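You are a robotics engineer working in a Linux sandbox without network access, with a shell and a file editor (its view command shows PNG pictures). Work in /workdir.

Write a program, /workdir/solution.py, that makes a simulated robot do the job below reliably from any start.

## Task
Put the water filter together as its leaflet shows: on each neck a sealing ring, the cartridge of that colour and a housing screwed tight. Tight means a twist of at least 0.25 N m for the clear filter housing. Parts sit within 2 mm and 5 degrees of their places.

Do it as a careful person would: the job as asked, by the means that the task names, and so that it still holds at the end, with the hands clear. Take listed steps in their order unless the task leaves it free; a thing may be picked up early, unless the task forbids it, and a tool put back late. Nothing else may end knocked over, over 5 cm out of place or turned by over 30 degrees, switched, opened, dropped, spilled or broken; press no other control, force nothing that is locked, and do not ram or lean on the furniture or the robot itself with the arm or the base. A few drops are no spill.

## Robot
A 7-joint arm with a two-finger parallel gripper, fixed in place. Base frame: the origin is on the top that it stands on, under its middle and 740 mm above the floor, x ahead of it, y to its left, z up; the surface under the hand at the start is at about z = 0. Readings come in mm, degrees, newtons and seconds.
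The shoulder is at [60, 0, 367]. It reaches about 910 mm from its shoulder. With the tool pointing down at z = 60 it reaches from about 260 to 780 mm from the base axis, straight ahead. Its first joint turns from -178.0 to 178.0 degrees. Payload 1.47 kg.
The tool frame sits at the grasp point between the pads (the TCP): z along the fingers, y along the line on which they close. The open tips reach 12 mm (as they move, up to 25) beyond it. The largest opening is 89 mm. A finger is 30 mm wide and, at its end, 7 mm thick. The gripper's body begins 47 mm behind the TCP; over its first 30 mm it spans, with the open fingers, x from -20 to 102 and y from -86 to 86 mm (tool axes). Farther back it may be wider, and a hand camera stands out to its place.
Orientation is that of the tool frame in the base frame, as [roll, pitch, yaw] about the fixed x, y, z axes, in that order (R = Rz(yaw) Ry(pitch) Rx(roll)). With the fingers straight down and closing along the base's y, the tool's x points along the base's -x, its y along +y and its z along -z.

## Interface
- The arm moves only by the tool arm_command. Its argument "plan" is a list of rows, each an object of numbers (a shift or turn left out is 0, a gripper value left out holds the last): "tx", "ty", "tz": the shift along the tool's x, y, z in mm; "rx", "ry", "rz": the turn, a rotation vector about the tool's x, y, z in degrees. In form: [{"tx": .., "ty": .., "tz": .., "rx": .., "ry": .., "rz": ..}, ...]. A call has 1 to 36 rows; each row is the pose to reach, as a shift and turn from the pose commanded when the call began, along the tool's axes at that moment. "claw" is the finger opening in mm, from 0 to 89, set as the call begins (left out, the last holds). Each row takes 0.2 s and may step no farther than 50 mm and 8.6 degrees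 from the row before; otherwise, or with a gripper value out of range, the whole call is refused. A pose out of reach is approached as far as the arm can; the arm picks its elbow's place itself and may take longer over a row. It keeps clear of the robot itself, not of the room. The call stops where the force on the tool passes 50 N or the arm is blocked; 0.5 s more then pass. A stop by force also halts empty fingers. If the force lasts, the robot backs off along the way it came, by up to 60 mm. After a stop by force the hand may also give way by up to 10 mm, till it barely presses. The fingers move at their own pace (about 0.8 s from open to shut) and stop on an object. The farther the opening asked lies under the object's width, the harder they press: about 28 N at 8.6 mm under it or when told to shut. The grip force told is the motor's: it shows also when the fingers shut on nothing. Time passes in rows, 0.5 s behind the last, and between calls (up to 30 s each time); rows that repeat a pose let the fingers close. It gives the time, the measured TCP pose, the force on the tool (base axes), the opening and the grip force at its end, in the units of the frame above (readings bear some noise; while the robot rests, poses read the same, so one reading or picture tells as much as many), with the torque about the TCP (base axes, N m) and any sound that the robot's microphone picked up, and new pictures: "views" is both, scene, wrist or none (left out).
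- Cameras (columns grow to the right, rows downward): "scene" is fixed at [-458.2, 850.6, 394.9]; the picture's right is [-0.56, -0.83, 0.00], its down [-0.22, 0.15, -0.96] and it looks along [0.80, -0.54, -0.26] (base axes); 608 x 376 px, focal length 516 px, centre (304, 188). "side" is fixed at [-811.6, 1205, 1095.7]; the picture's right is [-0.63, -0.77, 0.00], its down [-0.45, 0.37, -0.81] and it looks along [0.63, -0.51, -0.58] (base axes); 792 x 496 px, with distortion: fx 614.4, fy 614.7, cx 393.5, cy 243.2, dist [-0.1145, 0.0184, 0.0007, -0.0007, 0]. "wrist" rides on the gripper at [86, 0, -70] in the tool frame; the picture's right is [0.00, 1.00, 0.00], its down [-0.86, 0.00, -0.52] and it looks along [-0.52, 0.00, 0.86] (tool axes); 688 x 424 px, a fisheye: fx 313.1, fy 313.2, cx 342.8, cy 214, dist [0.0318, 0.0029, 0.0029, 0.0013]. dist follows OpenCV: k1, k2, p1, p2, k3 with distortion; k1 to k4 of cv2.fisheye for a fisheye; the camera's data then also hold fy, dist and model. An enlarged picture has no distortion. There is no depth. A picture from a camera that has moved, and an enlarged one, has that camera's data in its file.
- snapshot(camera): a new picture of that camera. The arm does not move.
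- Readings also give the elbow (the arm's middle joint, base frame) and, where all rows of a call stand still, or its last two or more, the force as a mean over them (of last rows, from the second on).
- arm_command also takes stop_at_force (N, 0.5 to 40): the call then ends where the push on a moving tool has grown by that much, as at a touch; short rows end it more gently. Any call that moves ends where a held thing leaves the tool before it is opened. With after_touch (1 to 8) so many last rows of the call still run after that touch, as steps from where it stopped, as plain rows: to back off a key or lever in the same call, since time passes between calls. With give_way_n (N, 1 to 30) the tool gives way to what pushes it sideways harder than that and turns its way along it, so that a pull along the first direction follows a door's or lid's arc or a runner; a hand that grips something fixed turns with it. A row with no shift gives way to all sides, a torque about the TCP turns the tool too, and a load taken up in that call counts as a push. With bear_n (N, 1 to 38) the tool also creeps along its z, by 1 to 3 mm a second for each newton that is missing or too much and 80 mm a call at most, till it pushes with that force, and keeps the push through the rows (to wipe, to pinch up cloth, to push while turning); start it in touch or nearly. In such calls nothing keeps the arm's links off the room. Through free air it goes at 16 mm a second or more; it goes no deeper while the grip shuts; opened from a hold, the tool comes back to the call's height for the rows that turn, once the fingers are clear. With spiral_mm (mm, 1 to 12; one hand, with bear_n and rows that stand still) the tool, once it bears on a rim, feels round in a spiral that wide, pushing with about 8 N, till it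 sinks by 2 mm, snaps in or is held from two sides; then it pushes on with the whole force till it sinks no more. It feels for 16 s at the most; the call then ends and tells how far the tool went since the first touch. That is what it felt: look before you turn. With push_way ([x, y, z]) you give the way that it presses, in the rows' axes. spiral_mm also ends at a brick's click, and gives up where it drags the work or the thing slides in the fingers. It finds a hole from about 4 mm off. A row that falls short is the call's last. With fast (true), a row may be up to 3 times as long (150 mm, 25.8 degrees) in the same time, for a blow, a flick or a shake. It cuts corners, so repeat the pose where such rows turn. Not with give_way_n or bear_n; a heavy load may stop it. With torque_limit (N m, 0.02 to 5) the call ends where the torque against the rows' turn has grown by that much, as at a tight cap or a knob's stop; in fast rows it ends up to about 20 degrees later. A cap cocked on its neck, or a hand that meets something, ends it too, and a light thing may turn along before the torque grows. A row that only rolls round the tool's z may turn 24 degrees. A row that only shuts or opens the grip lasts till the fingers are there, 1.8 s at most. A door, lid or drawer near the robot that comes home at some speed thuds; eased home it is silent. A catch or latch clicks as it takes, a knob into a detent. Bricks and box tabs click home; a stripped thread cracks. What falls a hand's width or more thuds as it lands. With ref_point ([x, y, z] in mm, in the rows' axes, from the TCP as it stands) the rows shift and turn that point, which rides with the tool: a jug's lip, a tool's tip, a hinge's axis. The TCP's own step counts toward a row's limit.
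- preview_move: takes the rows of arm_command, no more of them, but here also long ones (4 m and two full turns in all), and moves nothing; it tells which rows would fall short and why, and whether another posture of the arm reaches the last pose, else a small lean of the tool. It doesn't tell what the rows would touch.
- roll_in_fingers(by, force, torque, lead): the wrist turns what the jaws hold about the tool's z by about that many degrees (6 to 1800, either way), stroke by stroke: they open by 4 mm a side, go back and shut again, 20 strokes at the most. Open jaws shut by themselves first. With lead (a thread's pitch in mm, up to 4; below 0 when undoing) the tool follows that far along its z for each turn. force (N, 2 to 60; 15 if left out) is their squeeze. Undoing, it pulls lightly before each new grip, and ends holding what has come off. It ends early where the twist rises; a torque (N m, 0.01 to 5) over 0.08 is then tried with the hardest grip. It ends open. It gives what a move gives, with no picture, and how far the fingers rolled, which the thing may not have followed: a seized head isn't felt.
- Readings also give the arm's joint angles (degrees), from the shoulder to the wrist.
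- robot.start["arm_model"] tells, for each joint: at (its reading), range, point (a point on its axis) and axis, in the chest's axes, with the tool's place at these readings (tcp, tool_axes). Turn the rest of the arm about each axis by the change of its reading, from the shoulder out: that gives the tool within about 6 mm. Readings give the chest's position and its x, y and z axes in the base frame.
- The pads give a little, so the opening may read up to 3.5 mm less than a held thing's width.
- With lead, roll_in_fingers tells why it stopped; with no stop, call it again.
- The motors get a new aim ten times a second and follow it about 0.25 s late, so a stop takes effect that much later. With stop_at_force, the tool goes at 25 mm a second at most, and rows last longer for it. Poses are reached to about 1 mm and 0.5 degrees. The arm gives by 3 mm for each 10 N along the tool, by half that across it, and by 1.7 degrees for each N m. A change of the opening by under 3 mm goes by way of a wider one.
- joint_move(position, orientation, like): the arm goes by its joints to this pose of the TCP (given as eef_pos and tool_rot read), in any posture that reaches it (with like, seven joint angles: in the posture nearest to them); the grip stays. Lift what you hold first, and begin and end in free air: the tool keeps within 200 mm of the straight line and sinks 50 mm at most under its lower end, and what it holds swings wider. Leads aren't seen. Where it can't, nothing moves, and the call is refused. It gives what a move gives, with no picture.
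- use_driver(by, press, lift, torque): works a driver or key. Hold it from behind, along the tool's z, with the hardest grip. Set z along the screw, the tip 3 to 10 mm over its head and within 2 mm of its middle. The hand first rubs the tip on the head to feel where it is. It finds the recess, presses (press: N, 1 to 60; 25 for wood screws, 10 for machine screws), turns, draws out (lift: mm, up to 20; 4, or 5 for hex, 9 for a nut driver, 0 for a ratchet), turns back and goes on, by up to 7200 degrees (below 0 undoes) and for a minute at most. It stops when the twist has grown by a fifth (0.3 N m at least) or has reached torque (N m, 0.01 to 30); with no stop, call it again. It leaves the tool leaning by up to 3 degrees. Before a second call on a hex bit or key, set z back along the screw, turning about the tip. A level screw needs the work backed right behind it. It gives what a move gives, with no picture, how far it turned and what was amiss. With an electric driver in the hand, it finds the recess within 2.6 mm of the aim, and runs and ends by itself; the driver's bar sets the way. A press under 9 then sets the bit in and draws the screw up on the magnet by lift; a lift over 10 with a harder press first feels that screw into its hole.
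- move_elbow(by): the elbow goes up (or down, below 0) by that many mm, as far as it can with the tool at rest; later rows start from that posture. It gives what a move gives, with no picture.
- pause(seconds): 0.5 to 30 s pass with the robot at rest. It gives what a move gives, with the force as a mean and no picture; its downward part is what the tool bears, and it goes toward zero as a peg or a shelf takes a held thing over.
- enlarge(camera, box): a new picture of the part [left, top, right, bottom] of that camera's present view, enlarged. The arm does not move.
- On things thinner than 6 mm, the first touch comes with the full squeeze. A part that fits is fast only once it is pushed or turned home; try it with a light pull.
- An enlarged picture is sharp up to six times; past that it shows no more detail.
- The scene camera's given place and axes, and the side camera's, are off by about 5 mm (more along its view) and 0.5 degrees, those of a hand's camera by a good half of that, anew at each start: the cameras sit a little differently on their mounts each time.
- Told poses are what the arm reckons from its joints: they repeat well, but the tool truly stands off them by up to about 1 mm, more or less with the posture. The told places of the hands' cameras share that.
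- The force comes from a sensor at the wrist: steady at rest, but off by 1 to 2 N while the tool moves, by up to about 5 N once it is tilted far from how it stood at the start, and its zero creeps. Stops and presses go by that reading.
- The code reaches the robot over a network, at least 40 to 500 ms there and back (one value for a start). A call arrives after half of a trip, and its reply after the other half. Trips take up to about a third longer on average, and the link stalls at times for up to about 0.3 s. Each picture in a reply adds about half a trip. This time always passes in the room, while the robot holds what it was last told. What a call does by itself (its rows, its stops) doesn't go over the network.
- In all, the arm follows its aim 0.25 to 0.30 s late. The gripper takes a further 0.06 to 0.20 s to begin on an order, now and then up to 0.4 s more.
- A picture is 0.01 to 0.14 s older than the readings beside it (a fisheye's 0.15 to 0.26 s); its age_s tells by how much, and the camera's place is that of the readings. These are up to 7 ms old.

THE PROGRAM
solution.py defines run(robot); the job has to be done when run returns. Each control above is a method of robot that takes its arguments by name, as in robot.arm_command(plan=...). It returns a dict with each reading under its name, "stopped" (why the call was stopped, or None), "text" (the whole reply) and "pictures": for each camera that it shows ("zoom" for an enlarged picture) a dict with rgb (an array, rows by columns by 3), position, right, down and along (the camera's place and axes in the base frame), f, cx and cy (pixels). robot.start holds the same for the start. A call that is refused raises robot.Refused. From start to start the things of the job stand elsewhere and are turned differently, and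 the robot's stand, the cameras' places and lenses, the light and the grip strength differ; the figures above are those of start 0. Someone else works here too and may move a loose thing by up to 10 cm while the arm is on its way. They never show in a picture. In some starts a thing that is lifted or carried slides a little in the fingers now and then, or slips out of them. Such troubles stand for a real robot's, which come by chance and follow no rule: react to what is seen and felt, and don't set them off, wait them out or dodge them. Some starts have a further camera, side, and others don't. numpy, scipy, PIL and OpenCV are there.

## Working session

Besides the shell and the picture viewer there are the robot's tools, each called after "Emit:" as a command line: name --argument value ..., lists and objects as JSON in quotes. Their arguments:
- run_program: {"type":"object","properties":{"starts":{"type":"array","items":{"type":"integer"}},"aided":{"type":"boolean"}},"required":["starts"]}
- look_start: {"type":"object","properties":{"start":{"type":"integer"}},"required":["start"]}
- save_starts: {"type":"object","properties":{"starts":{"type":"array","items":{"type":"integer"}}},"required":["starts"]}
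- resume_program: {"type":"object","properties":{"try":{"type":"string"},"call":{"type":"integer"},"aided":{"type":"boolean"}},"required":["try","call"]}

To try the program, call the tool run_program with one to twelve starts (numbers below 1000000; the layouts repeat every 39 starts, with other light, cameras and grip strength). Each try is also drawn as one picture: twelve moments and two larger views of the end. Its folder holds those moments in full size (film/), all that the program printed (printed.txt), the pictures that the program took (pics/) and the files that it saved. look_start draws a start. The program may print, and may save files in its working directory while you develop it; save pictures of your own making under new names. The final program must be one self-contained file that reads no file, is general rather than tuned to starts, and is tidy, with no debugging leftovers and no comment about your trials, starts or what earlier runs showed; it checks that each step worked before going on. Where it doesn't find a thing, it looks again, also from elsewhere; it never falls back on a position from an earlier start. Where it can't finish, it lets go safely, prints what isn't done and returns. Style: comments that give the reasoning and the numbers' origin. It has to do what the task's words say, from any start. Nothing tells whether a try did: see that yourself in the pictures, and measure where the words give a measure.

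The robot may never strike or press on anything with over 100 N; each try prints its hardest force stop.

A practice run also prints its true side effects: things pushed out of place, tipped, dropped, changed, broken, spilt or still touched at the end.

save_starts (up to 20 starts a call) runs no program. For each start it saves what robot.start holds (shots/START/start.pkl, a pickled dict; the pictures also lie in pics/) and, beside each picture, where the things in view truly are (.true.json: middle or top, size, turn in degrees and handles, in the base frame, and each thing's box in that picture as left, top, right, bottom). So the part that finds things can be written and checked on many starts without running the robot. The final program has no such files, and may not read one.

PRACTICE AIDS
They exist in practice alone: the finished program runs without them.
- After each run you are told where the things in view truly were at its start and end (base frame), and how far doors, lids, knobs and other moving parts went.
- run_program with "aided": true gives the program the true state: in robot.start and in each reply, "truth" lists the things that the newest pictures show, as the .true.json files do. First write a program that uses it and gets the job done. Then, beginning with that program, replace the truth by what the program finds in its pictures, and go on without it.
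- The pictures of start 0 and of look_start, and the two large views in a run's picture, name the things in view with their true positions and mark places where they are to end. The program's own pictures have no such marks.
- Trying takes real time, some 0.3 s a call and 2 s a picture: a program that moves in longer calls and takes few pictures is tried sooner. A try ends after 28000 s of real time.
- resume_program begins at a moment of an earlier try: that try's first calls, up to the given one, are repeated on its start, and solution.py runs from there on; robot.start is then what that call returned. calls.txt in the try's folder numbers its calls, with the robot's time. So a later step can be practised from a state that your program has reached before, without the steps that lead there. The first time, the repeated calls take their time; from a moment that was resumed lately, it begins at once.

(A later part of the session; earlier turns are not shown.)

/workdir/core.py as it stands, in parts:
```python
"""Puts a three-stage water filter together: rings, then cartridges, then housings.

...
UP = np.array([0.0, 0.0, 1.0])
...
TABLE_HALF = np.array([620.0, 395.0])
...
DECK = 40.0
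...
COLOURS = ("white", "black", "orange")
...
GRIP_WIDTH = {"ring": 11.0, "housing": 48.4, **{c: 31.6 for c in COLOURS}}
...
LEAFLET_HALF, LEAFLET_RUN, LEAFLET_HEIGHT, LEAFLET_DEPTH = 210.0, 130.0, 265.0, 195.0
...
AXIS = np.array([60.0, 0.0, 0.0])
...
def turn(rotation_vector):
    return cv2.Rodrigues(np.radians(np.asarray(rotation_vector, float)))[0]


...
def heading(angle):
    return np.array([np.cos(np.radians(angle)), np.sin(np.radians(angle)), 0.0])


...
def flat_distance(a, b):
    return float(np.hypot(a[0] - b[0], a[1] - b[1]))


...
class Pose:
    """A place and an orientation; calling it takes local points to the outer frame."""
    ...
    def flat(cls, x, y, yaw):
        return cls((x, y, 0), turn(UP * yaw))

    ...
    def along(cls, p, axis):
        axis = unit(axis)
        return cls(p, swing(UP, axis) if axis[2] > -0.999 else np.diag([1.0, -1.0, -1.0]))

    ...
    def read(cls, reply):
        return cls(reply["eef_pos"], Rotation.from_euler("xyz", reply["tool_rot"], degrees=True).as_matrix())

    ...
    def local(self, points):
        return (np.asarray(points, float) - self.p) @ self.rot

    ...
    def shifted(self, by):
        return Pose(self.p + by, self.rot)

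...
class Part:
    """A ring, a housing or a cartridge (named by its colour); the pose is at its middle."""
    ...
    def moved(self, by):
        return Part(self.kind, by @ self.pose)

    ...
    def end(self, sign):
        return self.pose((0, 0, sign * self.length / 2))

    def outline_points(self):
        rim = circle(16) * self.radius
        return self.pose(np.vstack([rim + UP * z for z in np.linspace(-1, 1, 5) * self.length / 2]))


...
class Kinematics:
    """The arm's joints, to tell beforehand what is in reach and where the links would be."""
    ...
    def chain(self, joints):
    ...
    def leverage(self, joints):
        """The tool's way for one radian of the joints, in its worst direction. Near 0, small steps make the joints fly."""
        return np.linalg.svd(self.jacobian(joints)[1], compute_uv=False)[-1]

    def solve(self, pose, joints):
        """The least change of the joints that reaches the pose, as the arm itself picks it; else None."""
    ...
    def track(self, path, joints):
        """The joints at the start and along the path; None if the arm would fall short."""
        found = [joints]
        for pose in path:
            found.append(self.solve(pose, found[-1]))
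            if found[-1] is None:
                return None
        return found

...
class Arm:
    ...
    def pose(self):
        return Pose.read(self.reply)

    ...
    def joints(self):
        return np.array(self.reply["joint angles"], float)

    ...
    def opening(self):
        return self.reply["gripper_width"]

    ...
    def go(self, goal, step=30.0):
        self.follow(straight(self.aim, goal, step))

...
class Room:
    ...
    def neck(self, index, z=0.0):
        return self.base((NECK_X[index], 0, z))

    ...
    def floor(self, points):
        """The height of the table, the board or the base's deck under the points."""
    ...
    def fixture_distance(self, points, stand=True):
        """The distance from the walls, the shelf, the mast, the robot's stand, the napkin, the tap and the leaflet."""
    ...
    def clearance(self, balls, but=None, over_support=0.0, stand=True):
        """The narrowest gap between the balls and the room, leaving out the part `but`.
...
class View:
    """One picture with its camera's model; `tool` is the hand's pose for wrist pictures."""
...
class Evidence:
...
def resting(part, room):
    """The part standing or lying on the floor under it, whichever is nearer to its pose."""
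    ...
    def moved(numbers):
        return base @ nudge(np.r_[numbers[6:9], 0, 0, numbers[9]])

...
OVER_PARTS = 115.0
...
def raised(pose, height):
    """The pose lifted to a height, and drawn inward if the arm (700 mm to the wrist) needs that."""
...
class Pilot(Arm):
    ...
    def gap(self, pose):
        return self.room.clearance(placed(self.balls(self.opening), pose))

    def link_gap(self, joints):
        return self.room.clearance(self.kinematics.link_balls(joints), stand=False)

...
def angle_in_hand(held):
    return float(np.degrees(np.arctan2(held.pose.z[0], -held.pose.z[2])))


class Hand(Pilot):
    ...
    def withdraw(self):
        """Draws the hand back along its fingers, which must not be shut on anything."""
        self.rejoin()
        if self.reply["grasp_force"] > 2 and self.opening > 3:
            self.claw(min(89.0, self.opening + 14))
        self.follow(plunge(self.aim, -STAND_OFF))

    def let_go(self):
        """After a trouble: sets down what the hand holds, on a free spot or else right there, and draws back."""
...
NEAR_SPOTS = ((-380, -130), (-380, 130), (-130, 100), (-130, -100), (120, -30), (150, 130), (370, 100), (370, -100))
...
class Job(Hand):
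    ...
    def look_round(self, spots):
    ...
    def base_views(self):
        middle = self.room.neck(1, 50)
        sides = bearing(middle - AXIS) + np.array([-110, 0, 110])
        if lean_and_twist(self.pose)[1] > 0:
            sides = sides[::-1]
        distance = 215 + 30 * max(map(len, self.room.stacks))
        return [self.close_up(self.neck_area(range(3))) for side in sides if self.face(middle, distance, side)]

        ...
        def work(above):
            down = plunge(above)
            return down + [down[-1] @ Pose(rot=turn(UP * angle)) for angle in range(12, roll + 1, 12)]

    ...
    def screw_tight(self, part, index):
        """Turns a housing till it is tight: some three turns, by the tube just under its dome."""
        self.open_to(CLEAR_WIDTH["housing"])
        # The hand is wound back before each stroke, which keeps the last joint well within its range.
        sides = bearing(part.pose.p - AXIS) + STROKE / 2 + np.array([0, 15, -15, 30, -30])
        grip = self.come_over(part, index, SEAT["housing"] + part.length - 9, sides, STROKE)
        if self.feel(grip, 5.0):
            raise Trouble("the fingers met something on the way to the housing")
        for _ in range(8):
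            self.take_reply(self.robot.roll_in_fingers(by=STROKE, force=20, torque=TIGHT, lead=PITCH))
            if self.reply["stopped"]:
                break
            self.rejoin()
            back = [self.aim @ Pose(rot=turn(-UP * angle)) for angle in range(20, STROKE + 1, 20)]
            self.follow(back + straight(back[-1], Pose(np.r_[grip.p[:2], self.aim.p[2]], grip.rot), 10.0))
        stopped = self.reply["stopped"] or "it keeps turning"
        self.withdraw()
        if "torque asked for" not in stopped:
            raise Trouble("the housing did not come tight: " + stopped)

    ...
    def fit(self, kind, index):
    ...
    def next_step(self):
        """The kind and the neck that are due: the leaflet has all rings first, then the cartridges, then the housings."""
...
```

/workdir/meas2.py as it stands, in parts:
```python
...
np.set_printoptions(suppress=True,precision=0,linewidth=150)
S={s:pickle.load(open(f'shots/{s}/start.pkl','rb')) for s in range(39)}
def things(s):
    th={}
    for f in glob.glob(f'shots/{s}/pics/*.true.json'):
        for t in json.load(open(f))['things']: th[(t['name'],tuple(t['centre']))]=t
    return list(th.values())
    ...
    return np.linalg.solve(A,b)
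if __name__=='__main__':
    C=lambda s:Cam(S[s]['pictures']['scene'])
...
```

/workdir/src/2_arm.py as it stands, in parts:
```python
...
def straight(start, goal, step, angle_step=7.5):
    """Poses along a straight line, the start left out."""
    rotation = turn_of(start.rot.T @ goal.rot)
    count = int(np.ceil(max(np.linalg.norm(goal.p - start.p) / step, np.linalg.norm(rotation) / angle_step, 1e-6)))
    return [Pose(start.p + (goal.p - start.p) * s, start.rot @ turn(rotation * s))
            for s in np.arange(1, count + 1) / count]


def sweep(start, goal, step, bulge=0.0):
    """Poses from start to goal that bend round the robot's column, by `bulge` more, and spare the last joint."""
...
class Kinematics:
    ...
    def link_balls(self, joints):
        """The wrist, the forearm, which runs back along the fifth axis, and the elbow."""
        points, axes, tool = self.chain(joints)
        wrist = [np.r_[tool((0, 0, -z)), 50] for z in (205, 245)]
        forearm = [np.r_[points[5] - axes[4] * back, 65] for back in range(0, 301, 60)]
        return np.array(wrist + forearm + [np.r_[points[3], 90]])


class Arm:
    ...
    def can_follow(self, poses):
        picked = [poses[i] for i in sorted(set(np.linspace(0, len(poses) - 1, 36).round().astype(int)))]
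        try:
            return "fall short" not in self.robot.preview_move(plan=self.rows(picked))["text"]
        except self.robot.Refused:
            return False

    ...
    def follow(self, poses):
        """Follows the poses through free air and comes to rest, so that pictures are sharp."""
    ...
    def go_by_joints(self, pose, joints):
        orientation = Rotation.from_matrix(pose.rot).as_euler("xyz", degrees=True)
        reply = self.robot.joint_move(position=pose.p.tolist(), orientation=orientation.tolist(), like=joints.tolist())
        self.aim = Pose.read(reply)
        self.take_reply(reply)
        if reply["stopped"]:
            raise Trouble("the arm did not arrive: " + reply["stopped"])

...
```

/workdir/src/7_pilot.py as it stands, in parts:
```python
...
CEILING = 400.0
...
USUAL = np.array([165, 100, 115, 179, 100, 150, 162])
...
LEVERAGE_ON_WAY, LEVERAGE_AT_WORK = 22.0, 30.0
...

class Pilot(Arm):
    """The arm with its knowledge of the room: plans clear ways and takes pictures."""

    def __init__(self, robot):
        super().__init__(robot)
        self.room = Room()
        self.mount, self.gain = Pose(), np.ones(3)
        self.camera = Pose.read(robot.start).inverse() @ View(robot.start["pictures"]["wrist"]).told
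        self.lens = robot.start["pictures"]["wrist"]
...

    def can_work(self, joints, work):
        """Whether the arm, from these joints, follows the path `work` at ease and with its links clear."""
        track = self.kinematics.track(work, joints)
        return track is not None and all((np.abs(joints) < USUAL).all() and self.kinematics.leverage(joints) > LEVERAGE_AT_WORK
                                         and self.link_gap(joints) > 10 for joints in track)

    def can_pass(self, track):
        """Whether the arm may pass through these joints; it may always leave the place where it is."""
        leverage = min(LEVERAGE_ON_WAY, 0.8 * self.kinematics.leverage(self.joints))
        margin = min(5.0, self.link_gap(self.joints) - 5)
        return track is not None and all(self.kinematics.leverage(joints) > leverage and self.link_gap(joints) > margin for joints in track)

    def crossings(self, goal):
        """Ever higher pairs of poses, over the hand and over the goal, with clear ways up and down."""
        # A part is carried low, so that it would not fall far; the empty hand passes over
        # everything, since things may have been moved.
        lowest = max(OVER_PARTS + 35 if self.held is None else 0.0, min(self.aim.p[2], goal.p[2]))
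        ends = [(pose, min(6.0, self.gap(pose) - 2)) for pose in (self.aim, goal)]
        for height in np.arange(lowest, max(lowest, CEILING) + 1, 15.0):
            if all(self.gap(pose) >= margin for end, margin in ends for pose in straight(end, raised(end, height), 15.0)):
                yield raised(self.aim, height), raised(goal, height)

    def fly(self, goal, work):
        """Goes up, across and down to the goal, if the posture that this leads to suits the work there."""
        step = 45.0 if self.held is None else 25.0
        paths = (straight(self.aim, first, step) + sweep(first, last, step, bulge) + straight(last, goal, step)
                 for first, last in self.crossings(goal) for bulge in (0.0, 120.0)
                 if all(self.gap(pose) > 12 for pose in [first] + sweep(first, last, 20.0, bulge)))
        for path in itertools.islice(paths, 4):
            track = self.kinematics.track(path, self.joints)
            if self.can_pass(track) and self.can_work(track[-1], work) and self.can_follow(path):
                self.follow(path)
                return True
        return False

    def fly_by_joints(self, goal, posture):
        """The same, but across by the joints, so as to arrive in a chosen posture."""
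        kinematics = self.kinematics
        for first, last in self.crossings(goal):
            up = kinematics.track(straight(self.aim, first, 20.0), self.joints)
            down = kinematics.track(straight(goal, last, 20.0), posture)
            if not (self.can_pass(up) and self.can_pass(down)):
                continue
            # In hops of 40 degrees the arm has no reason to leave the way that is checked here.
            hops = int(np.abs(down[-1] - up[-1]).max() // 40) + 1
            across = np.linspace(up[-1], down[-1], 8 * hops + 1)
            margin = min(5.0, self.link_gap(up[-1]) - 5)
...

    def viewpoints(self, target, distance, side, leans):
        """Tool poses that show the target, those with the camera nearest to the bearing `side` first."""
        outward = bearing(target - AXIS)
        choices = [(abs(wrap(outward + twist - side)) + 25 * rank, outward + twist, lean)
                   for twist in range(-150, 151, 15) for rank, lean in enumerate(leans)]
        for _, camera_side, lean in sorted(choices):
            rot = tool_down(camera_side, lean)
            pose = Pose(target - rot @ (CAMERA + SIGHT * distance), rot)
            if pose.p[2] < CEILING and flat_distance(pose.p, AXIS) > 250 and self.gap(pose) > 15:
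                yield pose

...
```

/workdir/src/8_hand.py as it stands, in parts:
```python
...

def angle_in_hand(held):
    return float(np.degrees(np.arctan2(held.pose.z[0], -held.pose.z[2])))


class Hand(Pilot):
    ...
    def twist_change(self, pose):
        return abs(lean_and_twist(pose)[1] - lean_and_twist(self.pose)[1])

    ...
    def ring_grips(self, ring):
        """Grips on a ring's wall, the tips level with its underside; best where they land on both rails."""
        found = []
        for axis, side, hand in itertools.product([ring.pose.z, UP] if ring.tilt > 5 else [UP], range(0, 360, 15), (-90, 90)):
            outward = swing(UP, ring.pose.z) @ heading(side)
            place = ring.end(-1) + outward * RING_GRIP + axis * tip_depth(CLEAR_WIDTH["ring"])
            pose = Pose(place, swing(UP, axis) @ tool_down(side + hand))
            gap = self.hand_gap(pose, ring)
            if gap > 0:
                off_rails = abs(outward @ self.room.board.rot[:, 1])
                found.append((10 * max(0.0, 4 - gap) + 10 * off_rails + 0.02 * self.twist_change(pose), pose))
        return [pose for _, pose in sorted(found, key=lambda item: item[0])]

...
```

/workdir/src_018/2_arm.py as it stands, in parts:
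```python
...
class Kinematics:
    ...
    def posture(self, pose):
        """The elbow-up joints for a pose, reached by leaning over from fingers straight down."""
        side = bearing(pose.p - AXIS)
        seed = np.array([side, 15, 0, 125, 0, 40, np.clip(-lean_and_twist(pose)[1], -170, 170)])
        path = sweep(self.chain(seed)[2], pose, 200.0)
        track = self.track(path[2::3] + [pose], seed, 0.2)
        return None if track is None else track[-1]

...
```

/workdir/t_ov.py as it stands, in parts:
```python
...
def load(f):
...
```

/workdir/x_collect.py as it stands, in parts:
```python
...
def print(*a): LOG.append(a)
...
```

```bash
cd /workdir && grep -h -m2 'find_leaflet\|find_napkin' runs/018_start21/log.txt runs/018_start0/log.txt | cut -c1-150; cat > t_plan.py <<'E'
"""offline planner test: python3 t_plan.py [-v] [-r seed] layouts..."""
import sys,pickle,glob,json,time,traceback
import core
from core import *
np.set_printoptions(suppress=True,precision=0,linewidth=200)
def things(s):
    th={}
    for f in glob.glob(f'shots/{s}/pics/*.true.json'):
        for t in json.load(open(f))['things']: th[(t['name'],tuple(t['centre']))]=t
    return list(th.values())
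class Refused(Exception): pass
class Fake:
    Refused=Refused
    def __init__(s,start):
        s.start=start; s.K=Kinematics(start); s.j=np.array(start['joint angles']); s.cmd=Pose.read(start); s.w=88.8; s.grip=0; s.t=0; s.calls=0; s.lev=99; s.rolls=0; s.hops=0; s.jump=0; s.short=0
    def reply(s,stopped=None):
        s.calls+=1; _,_,P=s.K.chain(s.j); pts=s.K.chain(s.j)[0]
        return {'eef_pos':P.p.tolist(),'tool_rot':Rotation.from_matrix(P.rot).as_euler('xyz',degrees=True).tolist(),'joint angles':s.j.tolist(),'gripper_width':s.w,'grasp_force':0,'stopped':stopped,'time':s.t,'elbow':pts[3],'force':[0,0,0]}
    def poses(s,plan): return [s.cmd@Pose((r['tx'],r['ty'],r['tz']),turn((r['rx'],r['ry'],r['rz']))) for r in plan]
    def run(s,poses):
        for P in poses:
            j=s.K.solve(P,s.j)
            if j is None: s.short+=1; s.cmd=s.K.chain(s.j)[2]; return
            s.jump=max(s.jump,np.abs(j-s.j)[:6].max()); s.j=j; s.cmd=P; s.lev=min(s.lev,s.K.leverage(j)); s.t+=.2
    def arm_command(s,plan,claw=None,**k):
        if claw is not None: s.w=max(claw,s.grip if claw==0 else 0); s.t+=1
        s.run(s.poses(plan)); s.t+=.5; return s.reply()
    def preview_move(s,plan): return {'text':'ok' if s.K.track(s.poses(plan),s.j) else 'fall short'}
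    def joint_move(s,position,orientation,like):
        s.j=np.array(like); s.cmd=s.K.chain(s.j)[2]; s.t+=1.5; s.hops+=1; return s.reply()
    def roll_in_fingers(s,by,**k):
        s.rolls+=1; s.run([s.cmd@Pose(rot=turn(UP*a)) for a in range(12,by+1,12)]); s.t+=8; s.w=72
        return s.reply('torque asked for' if s.rolls%2==0 else None)
V='-v' in sys.argv
class Sim(Job):
    def close_up(self,*a): self.pics+=1; return None
    def snapshot(self): self.pics+=1; return View(self.lens)
    def measure_held(self,view): pass
    def take(self,part,grips):
        self.robot.grip=GRIP_WIDTH[part.kind]; r=super().take(part,grips); self.robot.grip=0
        if V and r: print('   took',part.kind,part.pose.p,'angle %.0f'%angle_in_hand(self.held),self.joints)
        return r
    def set_down(self):
        self.sets+=1; p=super().set_down(); p.pose=resting(p,self.room).pose
        if V: print('   set',p.kind,p.pose.p,p.pose.z*57,self.joints)
        return p
    def sits_home(self,part,index): return True
    def travel(self,goals,work=lambda g:[]):
        t=time.time(); h=self.robot.hops; r=super().travel(goals,work)
        if V and (r is None or self.robot.hops>h or time.time()-t>3): print('     travel',sys._getframe(1).f_code.co_name,None if r is None else r.p,'hops',self.robot.hops-h,self.joints,'%.1fs'%(time.time()-t))
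        if r is None and sys._getframe(1).f_code.co_name=='face': self.blind+=1
        self.detours+=self.robot.hops>h
        return r
core.measure_part=lambda views,part,b,room:(part,1.0)
core.fit_part=lambda views,part,*a,**k:(part,1.0)
core.fit_base=lambda views,base,*a:(base,1.0)
core.upside_down=lambda v,p:False
def layout(s,job,rng,shake):
    T=things(s); rings=[t for t in T if 'ring' in t['name']]; y=rings[0]['yaw']+180
    r=np.array([t['centre'] for t in rings]); B=Pose.flat(*(r.mean(0)[:2]+215*heading(y)[:2]),y)
    if len(rings)!=3 or B.local(AXIS)[1]>0:
        b=[t for t in T if 'board' in t['name']][0]; B=Pose.flat(*b['centre'][:2],b['yaw'])
    room=job.room; room.board=B; base=B@Pose((-15,-60,0))
    L=[t for t in T if 'leaflet' in t['name']]
    leaf=(Pose.flat(*L[0]['centre'][:2],L[0]['yaw']) if L else B@Pose((50,275,0)))@Pose((0,-97,0))
    N=[t for t in T if 'napkin' in t['name']]; nap=(np.r_[N[0]['centre'][:2],0],110.) if N else None
    parts=[Part('ring',B@Pose((-215,v,22))) for v in (-95,0,95)]
    for t in T:
        k='housing' if 'housing' in t['name'] else t['name'].split()[0] if 'cartridge' in t['name'] else None
        if k: parts.append(Part(k,Pose.along(t['centre'],heading(t['yaw']+rng.choice([90,-90])) if t['tilt']>45 else UP)))
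    return base,leaf,nap,parts
def one(s,seed):
    rng=np.random.default_rng(seed); st=pickle.load(open(f'shots/{s}/start.pkl','rb')); R=Fake(st); job=Sim(R); job.pics=job.sets=job.blind=job.detours=0
    base,leaf,nap,parts=layout(s,job,rng,0); room=job.room; t0=time.time(); note=''
    try:
        job.go(raised(job.aim,320)); job.look_round(NEAR_SPOTS)
        room.base,room.leaflet,room.napkin=base,leaf,nap; room.unknown_height=OVER_PARTS
        nb=len(job.base_views()); job.labels=COLOURS; room.unknown_height=-np.inf; room.loose=parts
        if nb<3: note+=' baseviews%d'%nb
        if seed:
            for p in parts:
                if rng.random()<.4:
                    for _ in range(30):
                        q=Part(p.kind,p.pose.shifted(heading(rng.uniform(0,360))*rng.uniform(30,100)))
                        if seed%2==0 and q.kind!='ring': q.pose=Pose.along(q.pose.p,heading(rng.uniform(0,360)))
                        q=resting(q,room); pts=q.outline_points()
                        if room.clearance(np.c_[pts,np.zeros(len(pts))],but=p,over_support=10)>9 and np.ptp(room.floor(pts))==0 and room.floor(pts)[0]<DECK and (np.abs(room.board.local(q.pose.p)[:2])<TABLE_HALF-40).all(): p.pose=q.pose; break
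        while min(map(len,room.stacks))<3:
            k,i=job.next_step()
            if not any(p.kind==k for p in room.loose): room.stacks[i].append(k); note+=' no-'+k; continue
            if V: print('fit',k,i)
            try: job.fit(k,i)
            except Trouble as e:
                p=min((p for p in room.loose if p.kind==k),key=lambda p:flat_distance(p.pose.p,room.neck(i)),default=None)
                note+=' FAIL[%s %d: %s %s]'%(k,i,e,None if p is None else (p.pose.p,p.pose.z*57,round(flat_distance(p.pose.p,AXIS))))
                if job.held is None and p is not None: room.loose.remove(p)
                job.held=None; room.stacks[i].append(k); job.let_go()
    except Exception: note+=traceback.format_exc()[-500:]
    print(s,seed,'t%.0f calls %d pics %d sets %d blind %d detours %d hops %d lev %.0f jump %.0f short %d cpu %.0f'%(R.t,R.calls,job.pics,job.sets,job.blind,job.detours,R.hops,R.lev,R.jump,R.short,time.time()-t0),note,flush=True)
if __name__=='__main__':
    a=[x for x in sys.argv[1:] if x!='-v']; seed=0
    if a and a[0]=='-r': seed=int(a[1]); a=a[2:]
    for s in map(int,a): one(s,seed)
E
export OMP_NUM_THREADS=1 OPENBLAS_NUM_THREADS=1; (timeout 500 python3 t_plan.py -v 21 > p1.txt 2>&1 & timeout 500 python3 t_plan.py 0 5 28 > p2.txt 2>&1; wait); cut -c1-200 p1.txt; cut -c1-600 p2.txt
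```

```text
  22    27   40  find_leaflet  -> P[  -1.9 -466.5    0. ]/y-177.6/l0
  22    27   40  find_napkin  -> ([ 521.1 -247.2    0. ], 126.52)
  23    27   39  find_leaflet  -> P[457.8 269.1   0. ]/y-88.9/l0
  23    27   39  find_napkin  -> ([236.3 825.6   0. ], 130.54)
     travel face [ 356. -132.  315.] hops 3 [  1. -49. -24. 162. -28.  47.  21.] 0.3s
     travel face [ 136. -337.  315.] hops 3 [-105.  -43.   28.  158.   29.   44.  -22.] 0.3s
     travel face None hops 0 [-105.  -43.   28.  158.   29.   44.  -22.] 0.0s
fit ring 0
     travel take [ 209. -184.   95.] hops 3 [ 18. -38. -92. 168. -77.  39.  90.] 3.2s
   took ring [ 230. -184.   22.] angle 0 [  39.  -42. -117.  163.  -96.   37.  103.]
fit ring 1
   took ring [ 230. -279.   22.] angle 0 [-14.  26. -31. 149.  58.  15.  -9.]
     travel carry_to [  24. -240.  101.] hops 4 [-30. -42. -90. 168. -77.  43. 147.] 1.1s
fit ring 2
     travel face None hops 0 [-38. -45. -79. 169. -69.  48. 142.] 15.5s
     travel face None hops 0 [-38. -45. -79. 169. -69.  48. 142.] 17.0s
fit white 0
   took white [-249. -424.   52.] angle 0 [  -7.  -73. -107.  109.  -79.   69.   -1.]
fit black 1
     travel face [-252. -304.  177.] hops 4 [-67.  22. -69. 134.  32.  43.  23.] 2.4s
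   took black [-259. -304.   52.] angle 0 [-96.  29. -37. 133.  38.  29. -72.]
     travel carry_to [  30. -219.  148.] hops 6 [-126.  -34.   41.  176.   38.   37.  148.] 1.1s
fit orange 2
   took orange [-170. -300.   52.] angle 0 [-138.   16.    9.  148.   -8.   17.  -39.]
fit housing 0
   took housing [  97. -343.   63.] angle 0 [-109.    9.   23.  154.  -11.   18.   53.]
     travel carry_to [ 115. -219.  222.] hops 4 [-117.  -59.   45.  169.   42.   67.  161.] 2.3s
     travel come_over [ 115. -219.  187.] hops 8 [ -76.  -39.    0.  175.   -0.   44. -120.] 0.4s
fit housing 1
     travel face [302. -83. 176.] hops 0 [-69. -44.  59. 167.  50.  51.  71.] 10.0s
     travel take [298. -89. 138.] hops 3 [ 40. -44. -76. 167. -64.  49. -16.] 0.3s
   took housing [298. -89.  51.] angle 0 [ 58. -35. -98. 165. -77.  36.  -8.]
     travel carry_to None hops 0 [ 58. -35. -98. 165. -77.  36.  -8.] 34.6s
fit housing 2
     travel face [ 328. -465.  176.] hops 3 [-22.  31. -42. 111.  27.  49.  27.] 1.6s
   took housing [ 326. -472.   51.] angle 0 [-28.  42. -34. 109.  36.  40.  22.]
     travel carry_to [ -55. -219.  222.] hops 4 [-118.  -39.   -0.  168.   -0.   50.  152.] 1.0s
21 0 t404 calls 174 pics 41 sets 0 blind 3 detours 11 hops 45 lev 24 jump 33 short 0 cpu 96  FAIL[ring 2: the camera can't get to the ring (array([ 230., -374.,   22.]), array([ 0.,  0., 57.]), 411)] 
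0 0 t434 calls 159 pics 50 sets 1 blind 1 detours 4 hops 8 lev 25 jump 24 short 0 cpu 17 
5 0 t429 calls 164 pics 49 sets 1 blind 0 detours 6 hops 19 lev 19 jump 17 short 0 cpu 13  FAIL[white 0: there is no way to grip the white cartridge (array([  72., -486.,   16.]), array([  0., -57.,   0.]), 486)]
28 0 t487 calls 182 pics 55 sets 2 blind 0 detours 5 hops 18 lev 30 jump 14 short 0 cpu 15 
```

```bash
cd /workdir && cat > t_dbg.py <<'E'
import sys; sys.argv=sys.argv[:1]
from t_plan import *
def setup(s,j,held=None,w=24):
    st=pickle.load(open(f'shots/{s}/start.pkl','rb')); R=Fake(st); job=Sim(R); job.pics=job.sets=job.blind=job.detours=0
    base,leaf,nap,parts=layout(s,job,np.random.default_rng(0),0); room=job.room
    room.base,room.leaflet,room.napkin=base,leaf,nap; room.unknown_height=-np.inf; room.loose=parts
    R.j=np.array(j,float); R.cmd=R.K.chain(R.j)[2]; R.w=w; job.reply=R.reply(); job.aim=R.cmd; return job
if __name__=='__main__':
  for j in ([-38,-45,-79,169,-69,48,142],[58,-35,-98,165,-77,36,-8]):
    job=setup(21,j); K=job.kinematics; print(job.aim.p,job.link_gap(job.joints),K.leverage(job.joints))
    jj=job.joints
    for P in straight(job.aim,raised(job.aim,300),20):
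        jj=K.solve(P,jj)
        if jj is None: print('none'); break
        print(P.p,jj,round(K.leverage(jj)),round(job.link_gap(jj)),round(job.gap(P)),K.chain(jj)[0][3])
E
python3 t_dbg.py
```

```text
[  25. -239.  126.] -5.620286341422528 74.18414903876109
[  25. -239.  145.] [-42. -49. -72. 169. -64.  53. 140.] 79 -26 64 [-130.  104.  571.]
[  25. -239.  165.] [-45. -53. -66. 169. -60.  58. 138.] 83 -41 84 [-131.  121.  561.]
[  25. -239.  184.] [-46. -56. -62. 168. -56.  62. 137.] 86 -51 92 [-132.  134.  550.]
[  25. -239.  203.] [-47. -59. -57. 167. -52.  67. 136.] 89 -56 103 [-134.  143.  541.]
[  25. -239.  223.] [-47. -61. -53. 165. -48.  71. 135.] 93 -59 109 [-136.  149.  534.]
[  25. -239.  242.] [-47. -63. -50. 164. -45.  74. 135.] 97 -60 109 [-138.  153.  529.]
[  25. -239.  261.] [-47. -64. -47. 162. -42.  78. 134.] 101 -60 109 [-139.  154.  526.]
[  25. -239.  281.] [-46. -65. -44. 159. -40.  81. 134.] 105 -59 109 [-140.  154.  524.]
[  25. -239.  300.] [-45. -65. -42. 157. -38.  83. 134.] 109 -58 109 [-141.  153.  524.]
[297. -87.  88.] 91.30656655736766 58.888995810096255
[297. -87. 107.] [ 49. -36. -88. 166. -70.  39. -13.] 64 89 -15 [ -11. -162.  606.]
[297. -87. 126.] [ 42. -39. -79. 167. -65.  44. -16.] 73 94 -1 [ -37. -158.  600.]
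[297. -87. 146.] [ 38. -44. -72. 167. -61.  49. -18.] 80 96 19 [ -60. -156.  590.]
[297. -87. 165.] [ 35. -48. -66. 167. -57.  54. -20.] 84 98 38 [ -79. -156.  579.]
[297. -87. 184.] [ 33. -52. -61. 166. -54.  59. -21.] 88 99 57 [ -94. -156.  569.]
[297. -87. 204.] [ 32. -55. -57. 165. -50.  64. -22.] 92 101 76 [-105. -156.  560.]
[297. -87. 223.] [ 32. -57. -54. 164. -47.  68. -22.] 95 102 96 [-113. -157.  552.]
[297. -87. 242.] [ 32. -59. -50. 162. -44.  71. -23.] 99 102 115 [-118. -157.  547.]
[297. -87. 261.] [ 32. -60. -47. 160. -42.  75. -23.] 102 103 125 [-121. -158.  543.]
[297. -87. 281.] [ 32. -61. -45. 158. -39.  78. -24.] 106 103 125 [-122. -159.  541.]
[297. -87. 300.] [ 33. -62. -42. 155. -37.  81. -24.] 109 104 125 [-122. -160.  540.]
```

```bash
cd /workdir && grep -n -B3 -A3 'elbow' runs/016_start0/log.txt | sed -n 1,5p >/dev/null; grep -A12 '  303 \| 303 ' runs/016_start0/log.txt | cut -c1-160 | head -20; ls runs/016_start0/film; python3 - <<'E'
import cv2,glob,numpy as np
fs=sorted(glob.glob('/workdir/runs/016_start0/film/*.png'))[-3:]
cv2.imwrite('/workdir/m.png',np.hstack([cv2.imread(f) for f in fs]))
E
```

```text
 127   206  303   measure_part (ring@[374.3 530.3  21.7]/[ 0.  0. 57.], 1.00)
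 127   206  303  >take (ring@[374.3 530.3  21.7]/[ 0.  0. 57.])
 128   208  304   claw (24.00) -> None | P[366.4 529.8 146.2]/y14.6/l0 w23.6 F [ 0.  -0.6 -0.6] J [56. 40.  4. 92. -4. 49. 47.] None
 130   211  307   travel  -> P[374.3 509.   94.9]/y-0.0/l0 | P[374.4 508.1  94.2]/y-0.2/l0 w23.6 F [ 0.  -0.7 -0.3] J [57. 43.  2. 96. -1. 41. 59.] None
 131   211  309   pic enlarge
 131   211  309   fit_part  -> (ring@[374.1 530.   21.9]/[ 0.  0. 57.], 1.00)
 133   216  314   feel (P[374.1 508.7  44. ]/y-0.0/l0) -> False | P[373.9 508.7  44.9]/y-0.2/l0 w23.6 F [ 0.2 -0.4 -0.1] J [58. 49.  1. 94. -2. 37. 60.] None
 134   217  317   claw (0.00) -> None | P[373.8 508.6  44.9]/y-0.2/l0 w10.8 F [ 0.1 -0.4  0.1] J [58. 49.  1. 94. -2. 37. 60.] None
 134   217  317  take  -> True
 134   217  317  >place (2)
 136   224  331   travel  -> P[219.7 266.7 100.9]/y180.0/l1 | P[220.1 266.7 100.9]/y-180.0/l0 w10.8 F [-0.2 -0.5 -0.1] J [   5.    5.   51.  161.  -14.   17. -1
 136   224  331   >align (2, 76.00)
 137   224  333    pic enlarge
 137   224  333    fit_part  -> (ring@[220.5 245.9  78. ]/[ 0.  1. 57.], 1.00)
--
 303   496  771   roll_in_fingers time: 558.1
eef_pos: [219.0, 4 , 175.5]
elbow: [-81.9, 183.0, 553.9]
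chest position: [-0.1, -0.1, 367.0]
chest axes: [[1.0, 0.0, 0.0], [0.0, 1.0, 0.0], [0.0, 0.0, 1.0]]
00_0s.png
01_41s.png
02_83s.png
03_137s.png
04_199s.png
05_283s.png
06_395s.png
07_594s.png
08_800s.png
09_995s.png
10_1174s.png
11_1334s.png
```

View /workdir/m.png

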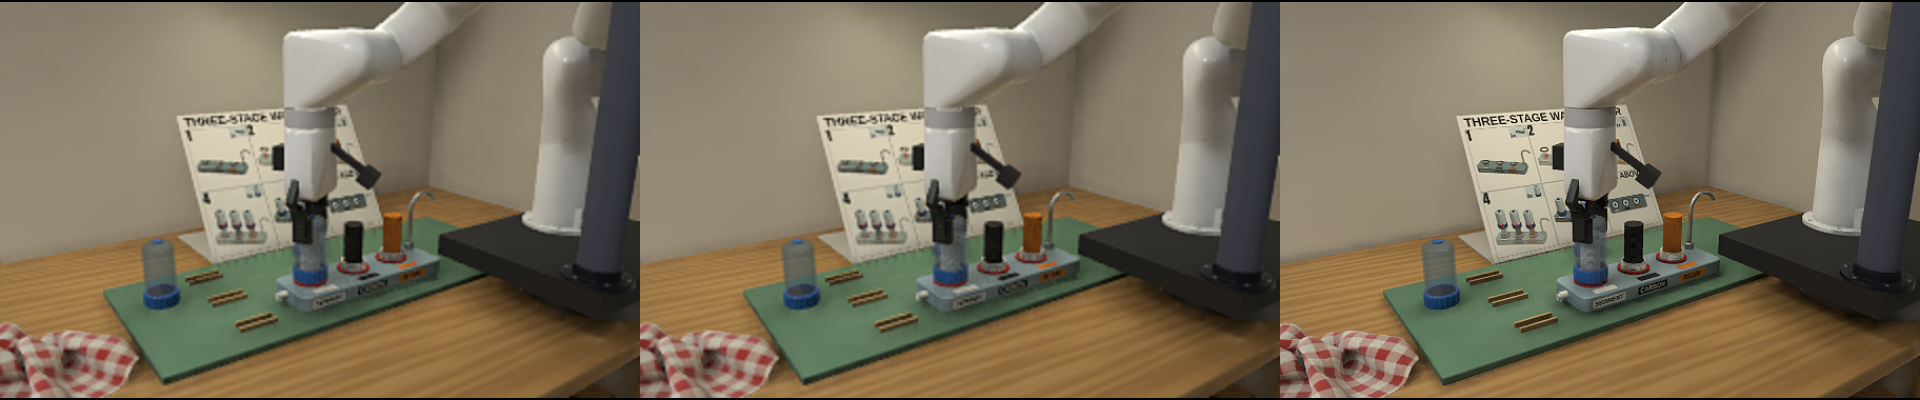

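```bash
cd /workdir && cat > ed.py <<'E'
def sub(p, pairs):
    s=open(p).read()
    for a,b in pairs:
        assert s.count(a)==1,(p,a[:60],s.count(a))
        s=s.replace(a,b)
    open(p,'w').write(s)
def between(p,a,b,new):
    s=open(p).read(); i=s.index(a); j=s.index(b,i) if b else len(s); open(p,'w').write(s[:i]+new+s[j:])
E
python3 - <<'E'
from ed import *
sub('src/2_arm.py',[("return np.array(wrist + forearm + [np.r_[points[3], 90]])","return np.array(wrist + forearm + [np.r_[points[3], 70], np.r_[points[2], 50]])"),
("which runs back along the fifth axis, and the elbow.","which runs back along the fifth axis, the elbow and the upper arm's end.")])
between('src/7_pilot.py','    def can_work(','    def viewpoints(','''    def can_pass(self, track):
        """Whether the arm may pass through these joints; it may always leave the place where it is."""
        leverage = min(LEVERAGE_ON_WAY, 0.8 * self.kinematics.leverage(self.joints))
        margin = min(5.0, self.link_gap(self.joints) - 5)
        return track is not None and all(self.kinematics.leverage(joints) > leverage and self.link_gap(joints) > margin for joints in track)

    def can_work(self, joints, goal, work):
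        """Whether the arm, with these joints at the goal, follows the path `work` at ease and can rise again."""
        kinematics = self.kinematics

        def at_ease(track):
            return track is not None and all((np.abs(joints) < USUAL).all() and kinematics.leverage(joints) > LEVERAGE_AT_WORK
                                             and self.link_gap(joints) > 10 for joints in track)

        return (at_ease([joints]) and at_ease(kinematics.track(work, joints))
                and self.can_pass(kinematics.track(straight(goal, raised(goal, min(goal.p[2] + 80, 260)), 20.0), joints)))

    def crossings(self, goal, spacing):
        """Ever higher pairs of poses, over the hand and over the goal, with clear ways up and down."""
        # A part is carried low, so that it would not fall far; the empty hand passes over
        # everything, since things may have been moved.
        lowest = max(OVER_PARTS + 35 if self.held is None else 0.0, min(self.aim.p[2], goal.p[2]))
        ends = [(pose, min(6.0, self.gap(pose) - 2)) for pose in (self.aim, goal)]
        for height in np.arange(lowest, max(lowest, CEILING) + 1, spacing):
            if all(self.gap(pose) >= margin for end, margin in ends for pose in straight(end, raised(end, height), 15.0)):
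                yield raised(self.aim, height), raised(goal, height)

    def fly(self, goal, work):
        """Goes up, across and down to the goal, if the posture that this leads to suits the work there."""
        step = 45.0 if self.held is None else 25.0
        paths = (straight(self.aim, first, step) + sweep(first, last, step, bulge) + straight(last, goal, step)
                 for first, last in self.crossings(goal, 15.0) for bulge in (0.0, 150.0)
                 if all(self.gap(pose) > 12 for pose in [first] + sweep(first, last, 20.0, bulge)))
        for path in itertools.islice(paths, 4):
            track = self.kinematics.track(path, self.joints)
            if track is not None and self.can_work(track[-1], goal, work) and self.can_pass(track) and self.can_follow(path):
                self.follow(path)
                return True
        return False

    def fly_by_joints(self, goal, posture):
        """The same, but across by the joints, so as to arrive in a chosen posture."""
        kinematics = self.kinematics
        for first, last in self.crossings(goal, 40.0):
            up = kinematics.track(straight(self.aim, first, 20.0), self.joints)
            down = kinematics.track(straight(goal, last, 20.0), posture)
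            if not (self.can_pass(up) and self.can_pass(down)):
                continue
            ends, margin = np.array([up[-1], down[-1]]), min(5.0, self.link_gap(up[-1]) - 5)
            # If the direct way is not clear, the arm turns with its upper arm upright and the fingers down.
            for upright in ([], *(ends * (1, 0, 1, 0, 0, 0, 1) + (0, -10, 0, bend, 0, 190 - bend, 0) for bend in (145, 128))):
                stops = hops([ends[0], *upright, ends[1]], 40.0)
                if all(self.link_gap(joints) > margin and self.gap(kinematics.chain(joints)[2]) > 18 for joints in hops([ends[0], *stops], 5.0)):
                    self.go(first, 25.0)
                    for joints in stops:
                        self.go_by_joints(kinematics.chain(joints)[2], joints)
                    self.go(goal, 25.0)
                    return True
        return False

    def travel(self, goals, work=lambda goal: []):
        """Goes to one of the first goals that have a clear way and from which the path `work(goal)` can be followed.

        Gives that goal, or None.
        """
        def postures(goal):
            return (joints for joints in self.kinematics.postures(goal) if self.can_work(joints, goal, work(goal)))

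        goals = (goal for goal in goals if next(postures(goal), None) is not None)
        for count in (4, 6):
            tried = []
            for goal in itertools.islice(goals, count):
                if self.fly(goal, work(goal)):
                    return goal
                tried.append(goal)
            for goal in tried:
                if any(self.fly_by_joints(goal, joints) for joints in itertools.islice(postures(goal), 3)):
                    return goal
        return None

''')
sub('src/7_pilot.py',[('''class Pilot(Arm):''','''def hops(corners, step):
    """Joints along straight lines through the corners, the first left out. In hops this short the arm keeps to those lines."""
    return [joints for a, b in zip(corners, corners[1:]) for joints in np.linspace(a, b, int(np.abs(b - a).max() // step) + 2)[1:]]


class Pilot(Arm):''')])
sub('src/8_hand.py',[("10 * max(0.0, 4 - gap) + 10 * off_rails + 0.02 * self.twist_change(pose), pose","10 * max(0.0, 4 - gap) + 10 * off_rails + 0.02 * self.twist_change(pose) + cramped(pose), pose"),
('''def angle_in_hand(held):''','''def cramped(pose):
    """A cost for places so near the robot that the arm has to fold up."""
    return 0.1 * max(0.0, 300 - flat_distance(pose.p, AXIS))


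def angle_in_hand(held):''')])
s=open('t_plan.py').read()
s=s.replace("@Pose((0,-97,0))","@Pose((0,-91,0))")
s=s.replace("    return base,leaf,nap,parts","""    if not L:
        def gap(u):
            room.leaflet=B@Pose((u,184,0)); return min(30,min(room.fixture_distance(p.outline_points()).min() for p in parts))
        room.unknown_height=-np.inf; leaf=B@Pose((max((50,20,80,-11,110),key=gap),184,0)); room.leaflet=None; room.unknown_height=LEAFLET_HEIGHT
    return base,leaf,nap,parts""")
open('t_plan.py','w').write(s)
E
./build.sh dev_log.py; export OMP_NUM_THREADS=1 OPENBLAS_NUM_THREADS=1; (timeout 500 python3 t_plan.py -v 21 > p1.txt 2>&1 & timeout 500 python3 t_plan.py 5 12 > p2.txt 2>&1; wait); cut -c1-400 p1.txt; cut -c1-600 p2.txt
```

```text
     travel face None hops 0 [-71. -39.  -6. 160.  -6.  40.   5.] 0.0s
fit ring 0
     travel take [ 251. -184.   95.] hops 6 [-146.   38.   84.  163.  -75.   40.   97.] 1.3s
   took ring [ 230. -184.   22.] angle 0 [-129.   43.   63.  158.  -92.   38.  108.]
     travel carry_to [  94. -219.  101.] hops 6 [-143.  -42.   87.  172.   78.   43.  139.] 2.1s
fit ring 1
     travel face [ 223. -277.  147.] hops 5 [-59.  -6.   0. 159.  -0.  27. -46.] 1.2s
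   took ring [ 230. -279.   22.] angle 0 [-61.  20.   3. 154. -10.   6.  42.]
     travel carry_to [  30. -198.  101.] hops 8 [-152.  -42.   83.  176.   78.   43. -146.] 2.7s
fit ring 2
     travel take [ 251. -374.   95.] hops 3 [-63.  18.  -0. 139.   0.  23.  27.] 0.7s
   took ring [ 230. -374.   22.] angle 0 [-63.  28.   0. 138.   0.  15.  27.]
     travel carry_to [ -76. -213.  101.] hops 6 [-14.  59. -87. 165.  84.  60. 109.] 4.0s
fit white 0
   took white [-249. -424.   52.] angle 0 [-88.  43. -40. 113.  42.  40. -73.]
fit black 1
   took black [-259. -304.   52.] angle 0 [-102.   27.  -32.  133.   32.   27.  -68.]
     travel carry_to [  30. -219.  148.] hops 9 [-126.  -34.   41.  177.   38.   37.  148.] 3.6s
fit orange 2
   took orange [-170. -300.   52.] angle 0 [-138.   16.    9.  148.   -8.   17.  -39.]
fit housing 0
   took housing [  97. -343.   63.] angle 0 [-85.   8.   1. 155.  -0.  18.  45.]
     travel come_over [ 115. -219.  187.] hops 10 [ -76.  -39.    0.  175.   -0.   44. -120.] 2.5s
fit housing 1
     travel face [297. -82. 176.] hops 5 [-19. -28.   0. 171.   0.  37.  61.] 1.0s
     travel take [298. -89. 138.] hops 2 [ 40. -44. -76. 167. -64.  49. -16.] 1.1s
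   took housing [298. -89.  51.] angle 0 [ 58. -35. -98. 165. -77.  36.  -8.]
     travel carry_to [  30. -219.  222.] hops 9 [-119.  -50.   25.  172.   23.   58.  155.] 6.3s
     travel come_over [  30. -219.  187.] hops 10 [-121.  -44.   30.  175.   28.   49. -139.] 2.2s
fit housing 2
     travel face [ 328. -465.  176.] hops 3 [-60.  24.   0. 112.   0.  44.  46.] 1.3s
   took housing [ 326. -472.   51.] angle 0 [-72.  36.  12. 111. -13.  35. -36.]
21 0 t522 calls 233 pics 46 sets 0 blind 1 detours 13 hops 82 lev 32 jump 24 short 0 cpu 42 
5 0 t528 calls 206 pics 59 sets 3 blind 0 detours 5 hops 31 lev 24 jump 17 short 0 cpu 28 
12 0 t147 calls 86 pics 19 sets 0 blind 16 detours 6 hops 31 lev 34 jump 10 short 8 cpu 127  baseviews0 FAIL[ring 2: the arm did not arrive: it fell short (array([ 116., -194.,   54.]), array([ 0., -0., 57.]), 202)] FAIL[white 0: the camera can't get to the white cartridge (array([ 172., -343.,   52.]), array([ 0.,  0., 57.]), 361)] FAIL[black 1: the camera can't get to the black cartridge (array([ -38., -377.,   52.]), array([ 0.,  0., 57.]), 390)] FAIL[orange 2: the camera can't get to the orange cartridge (array([ 105., -462.,   52.]), array([ 0.,  0., 57.]), 464)] FAIL[housing 0: the camer
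```

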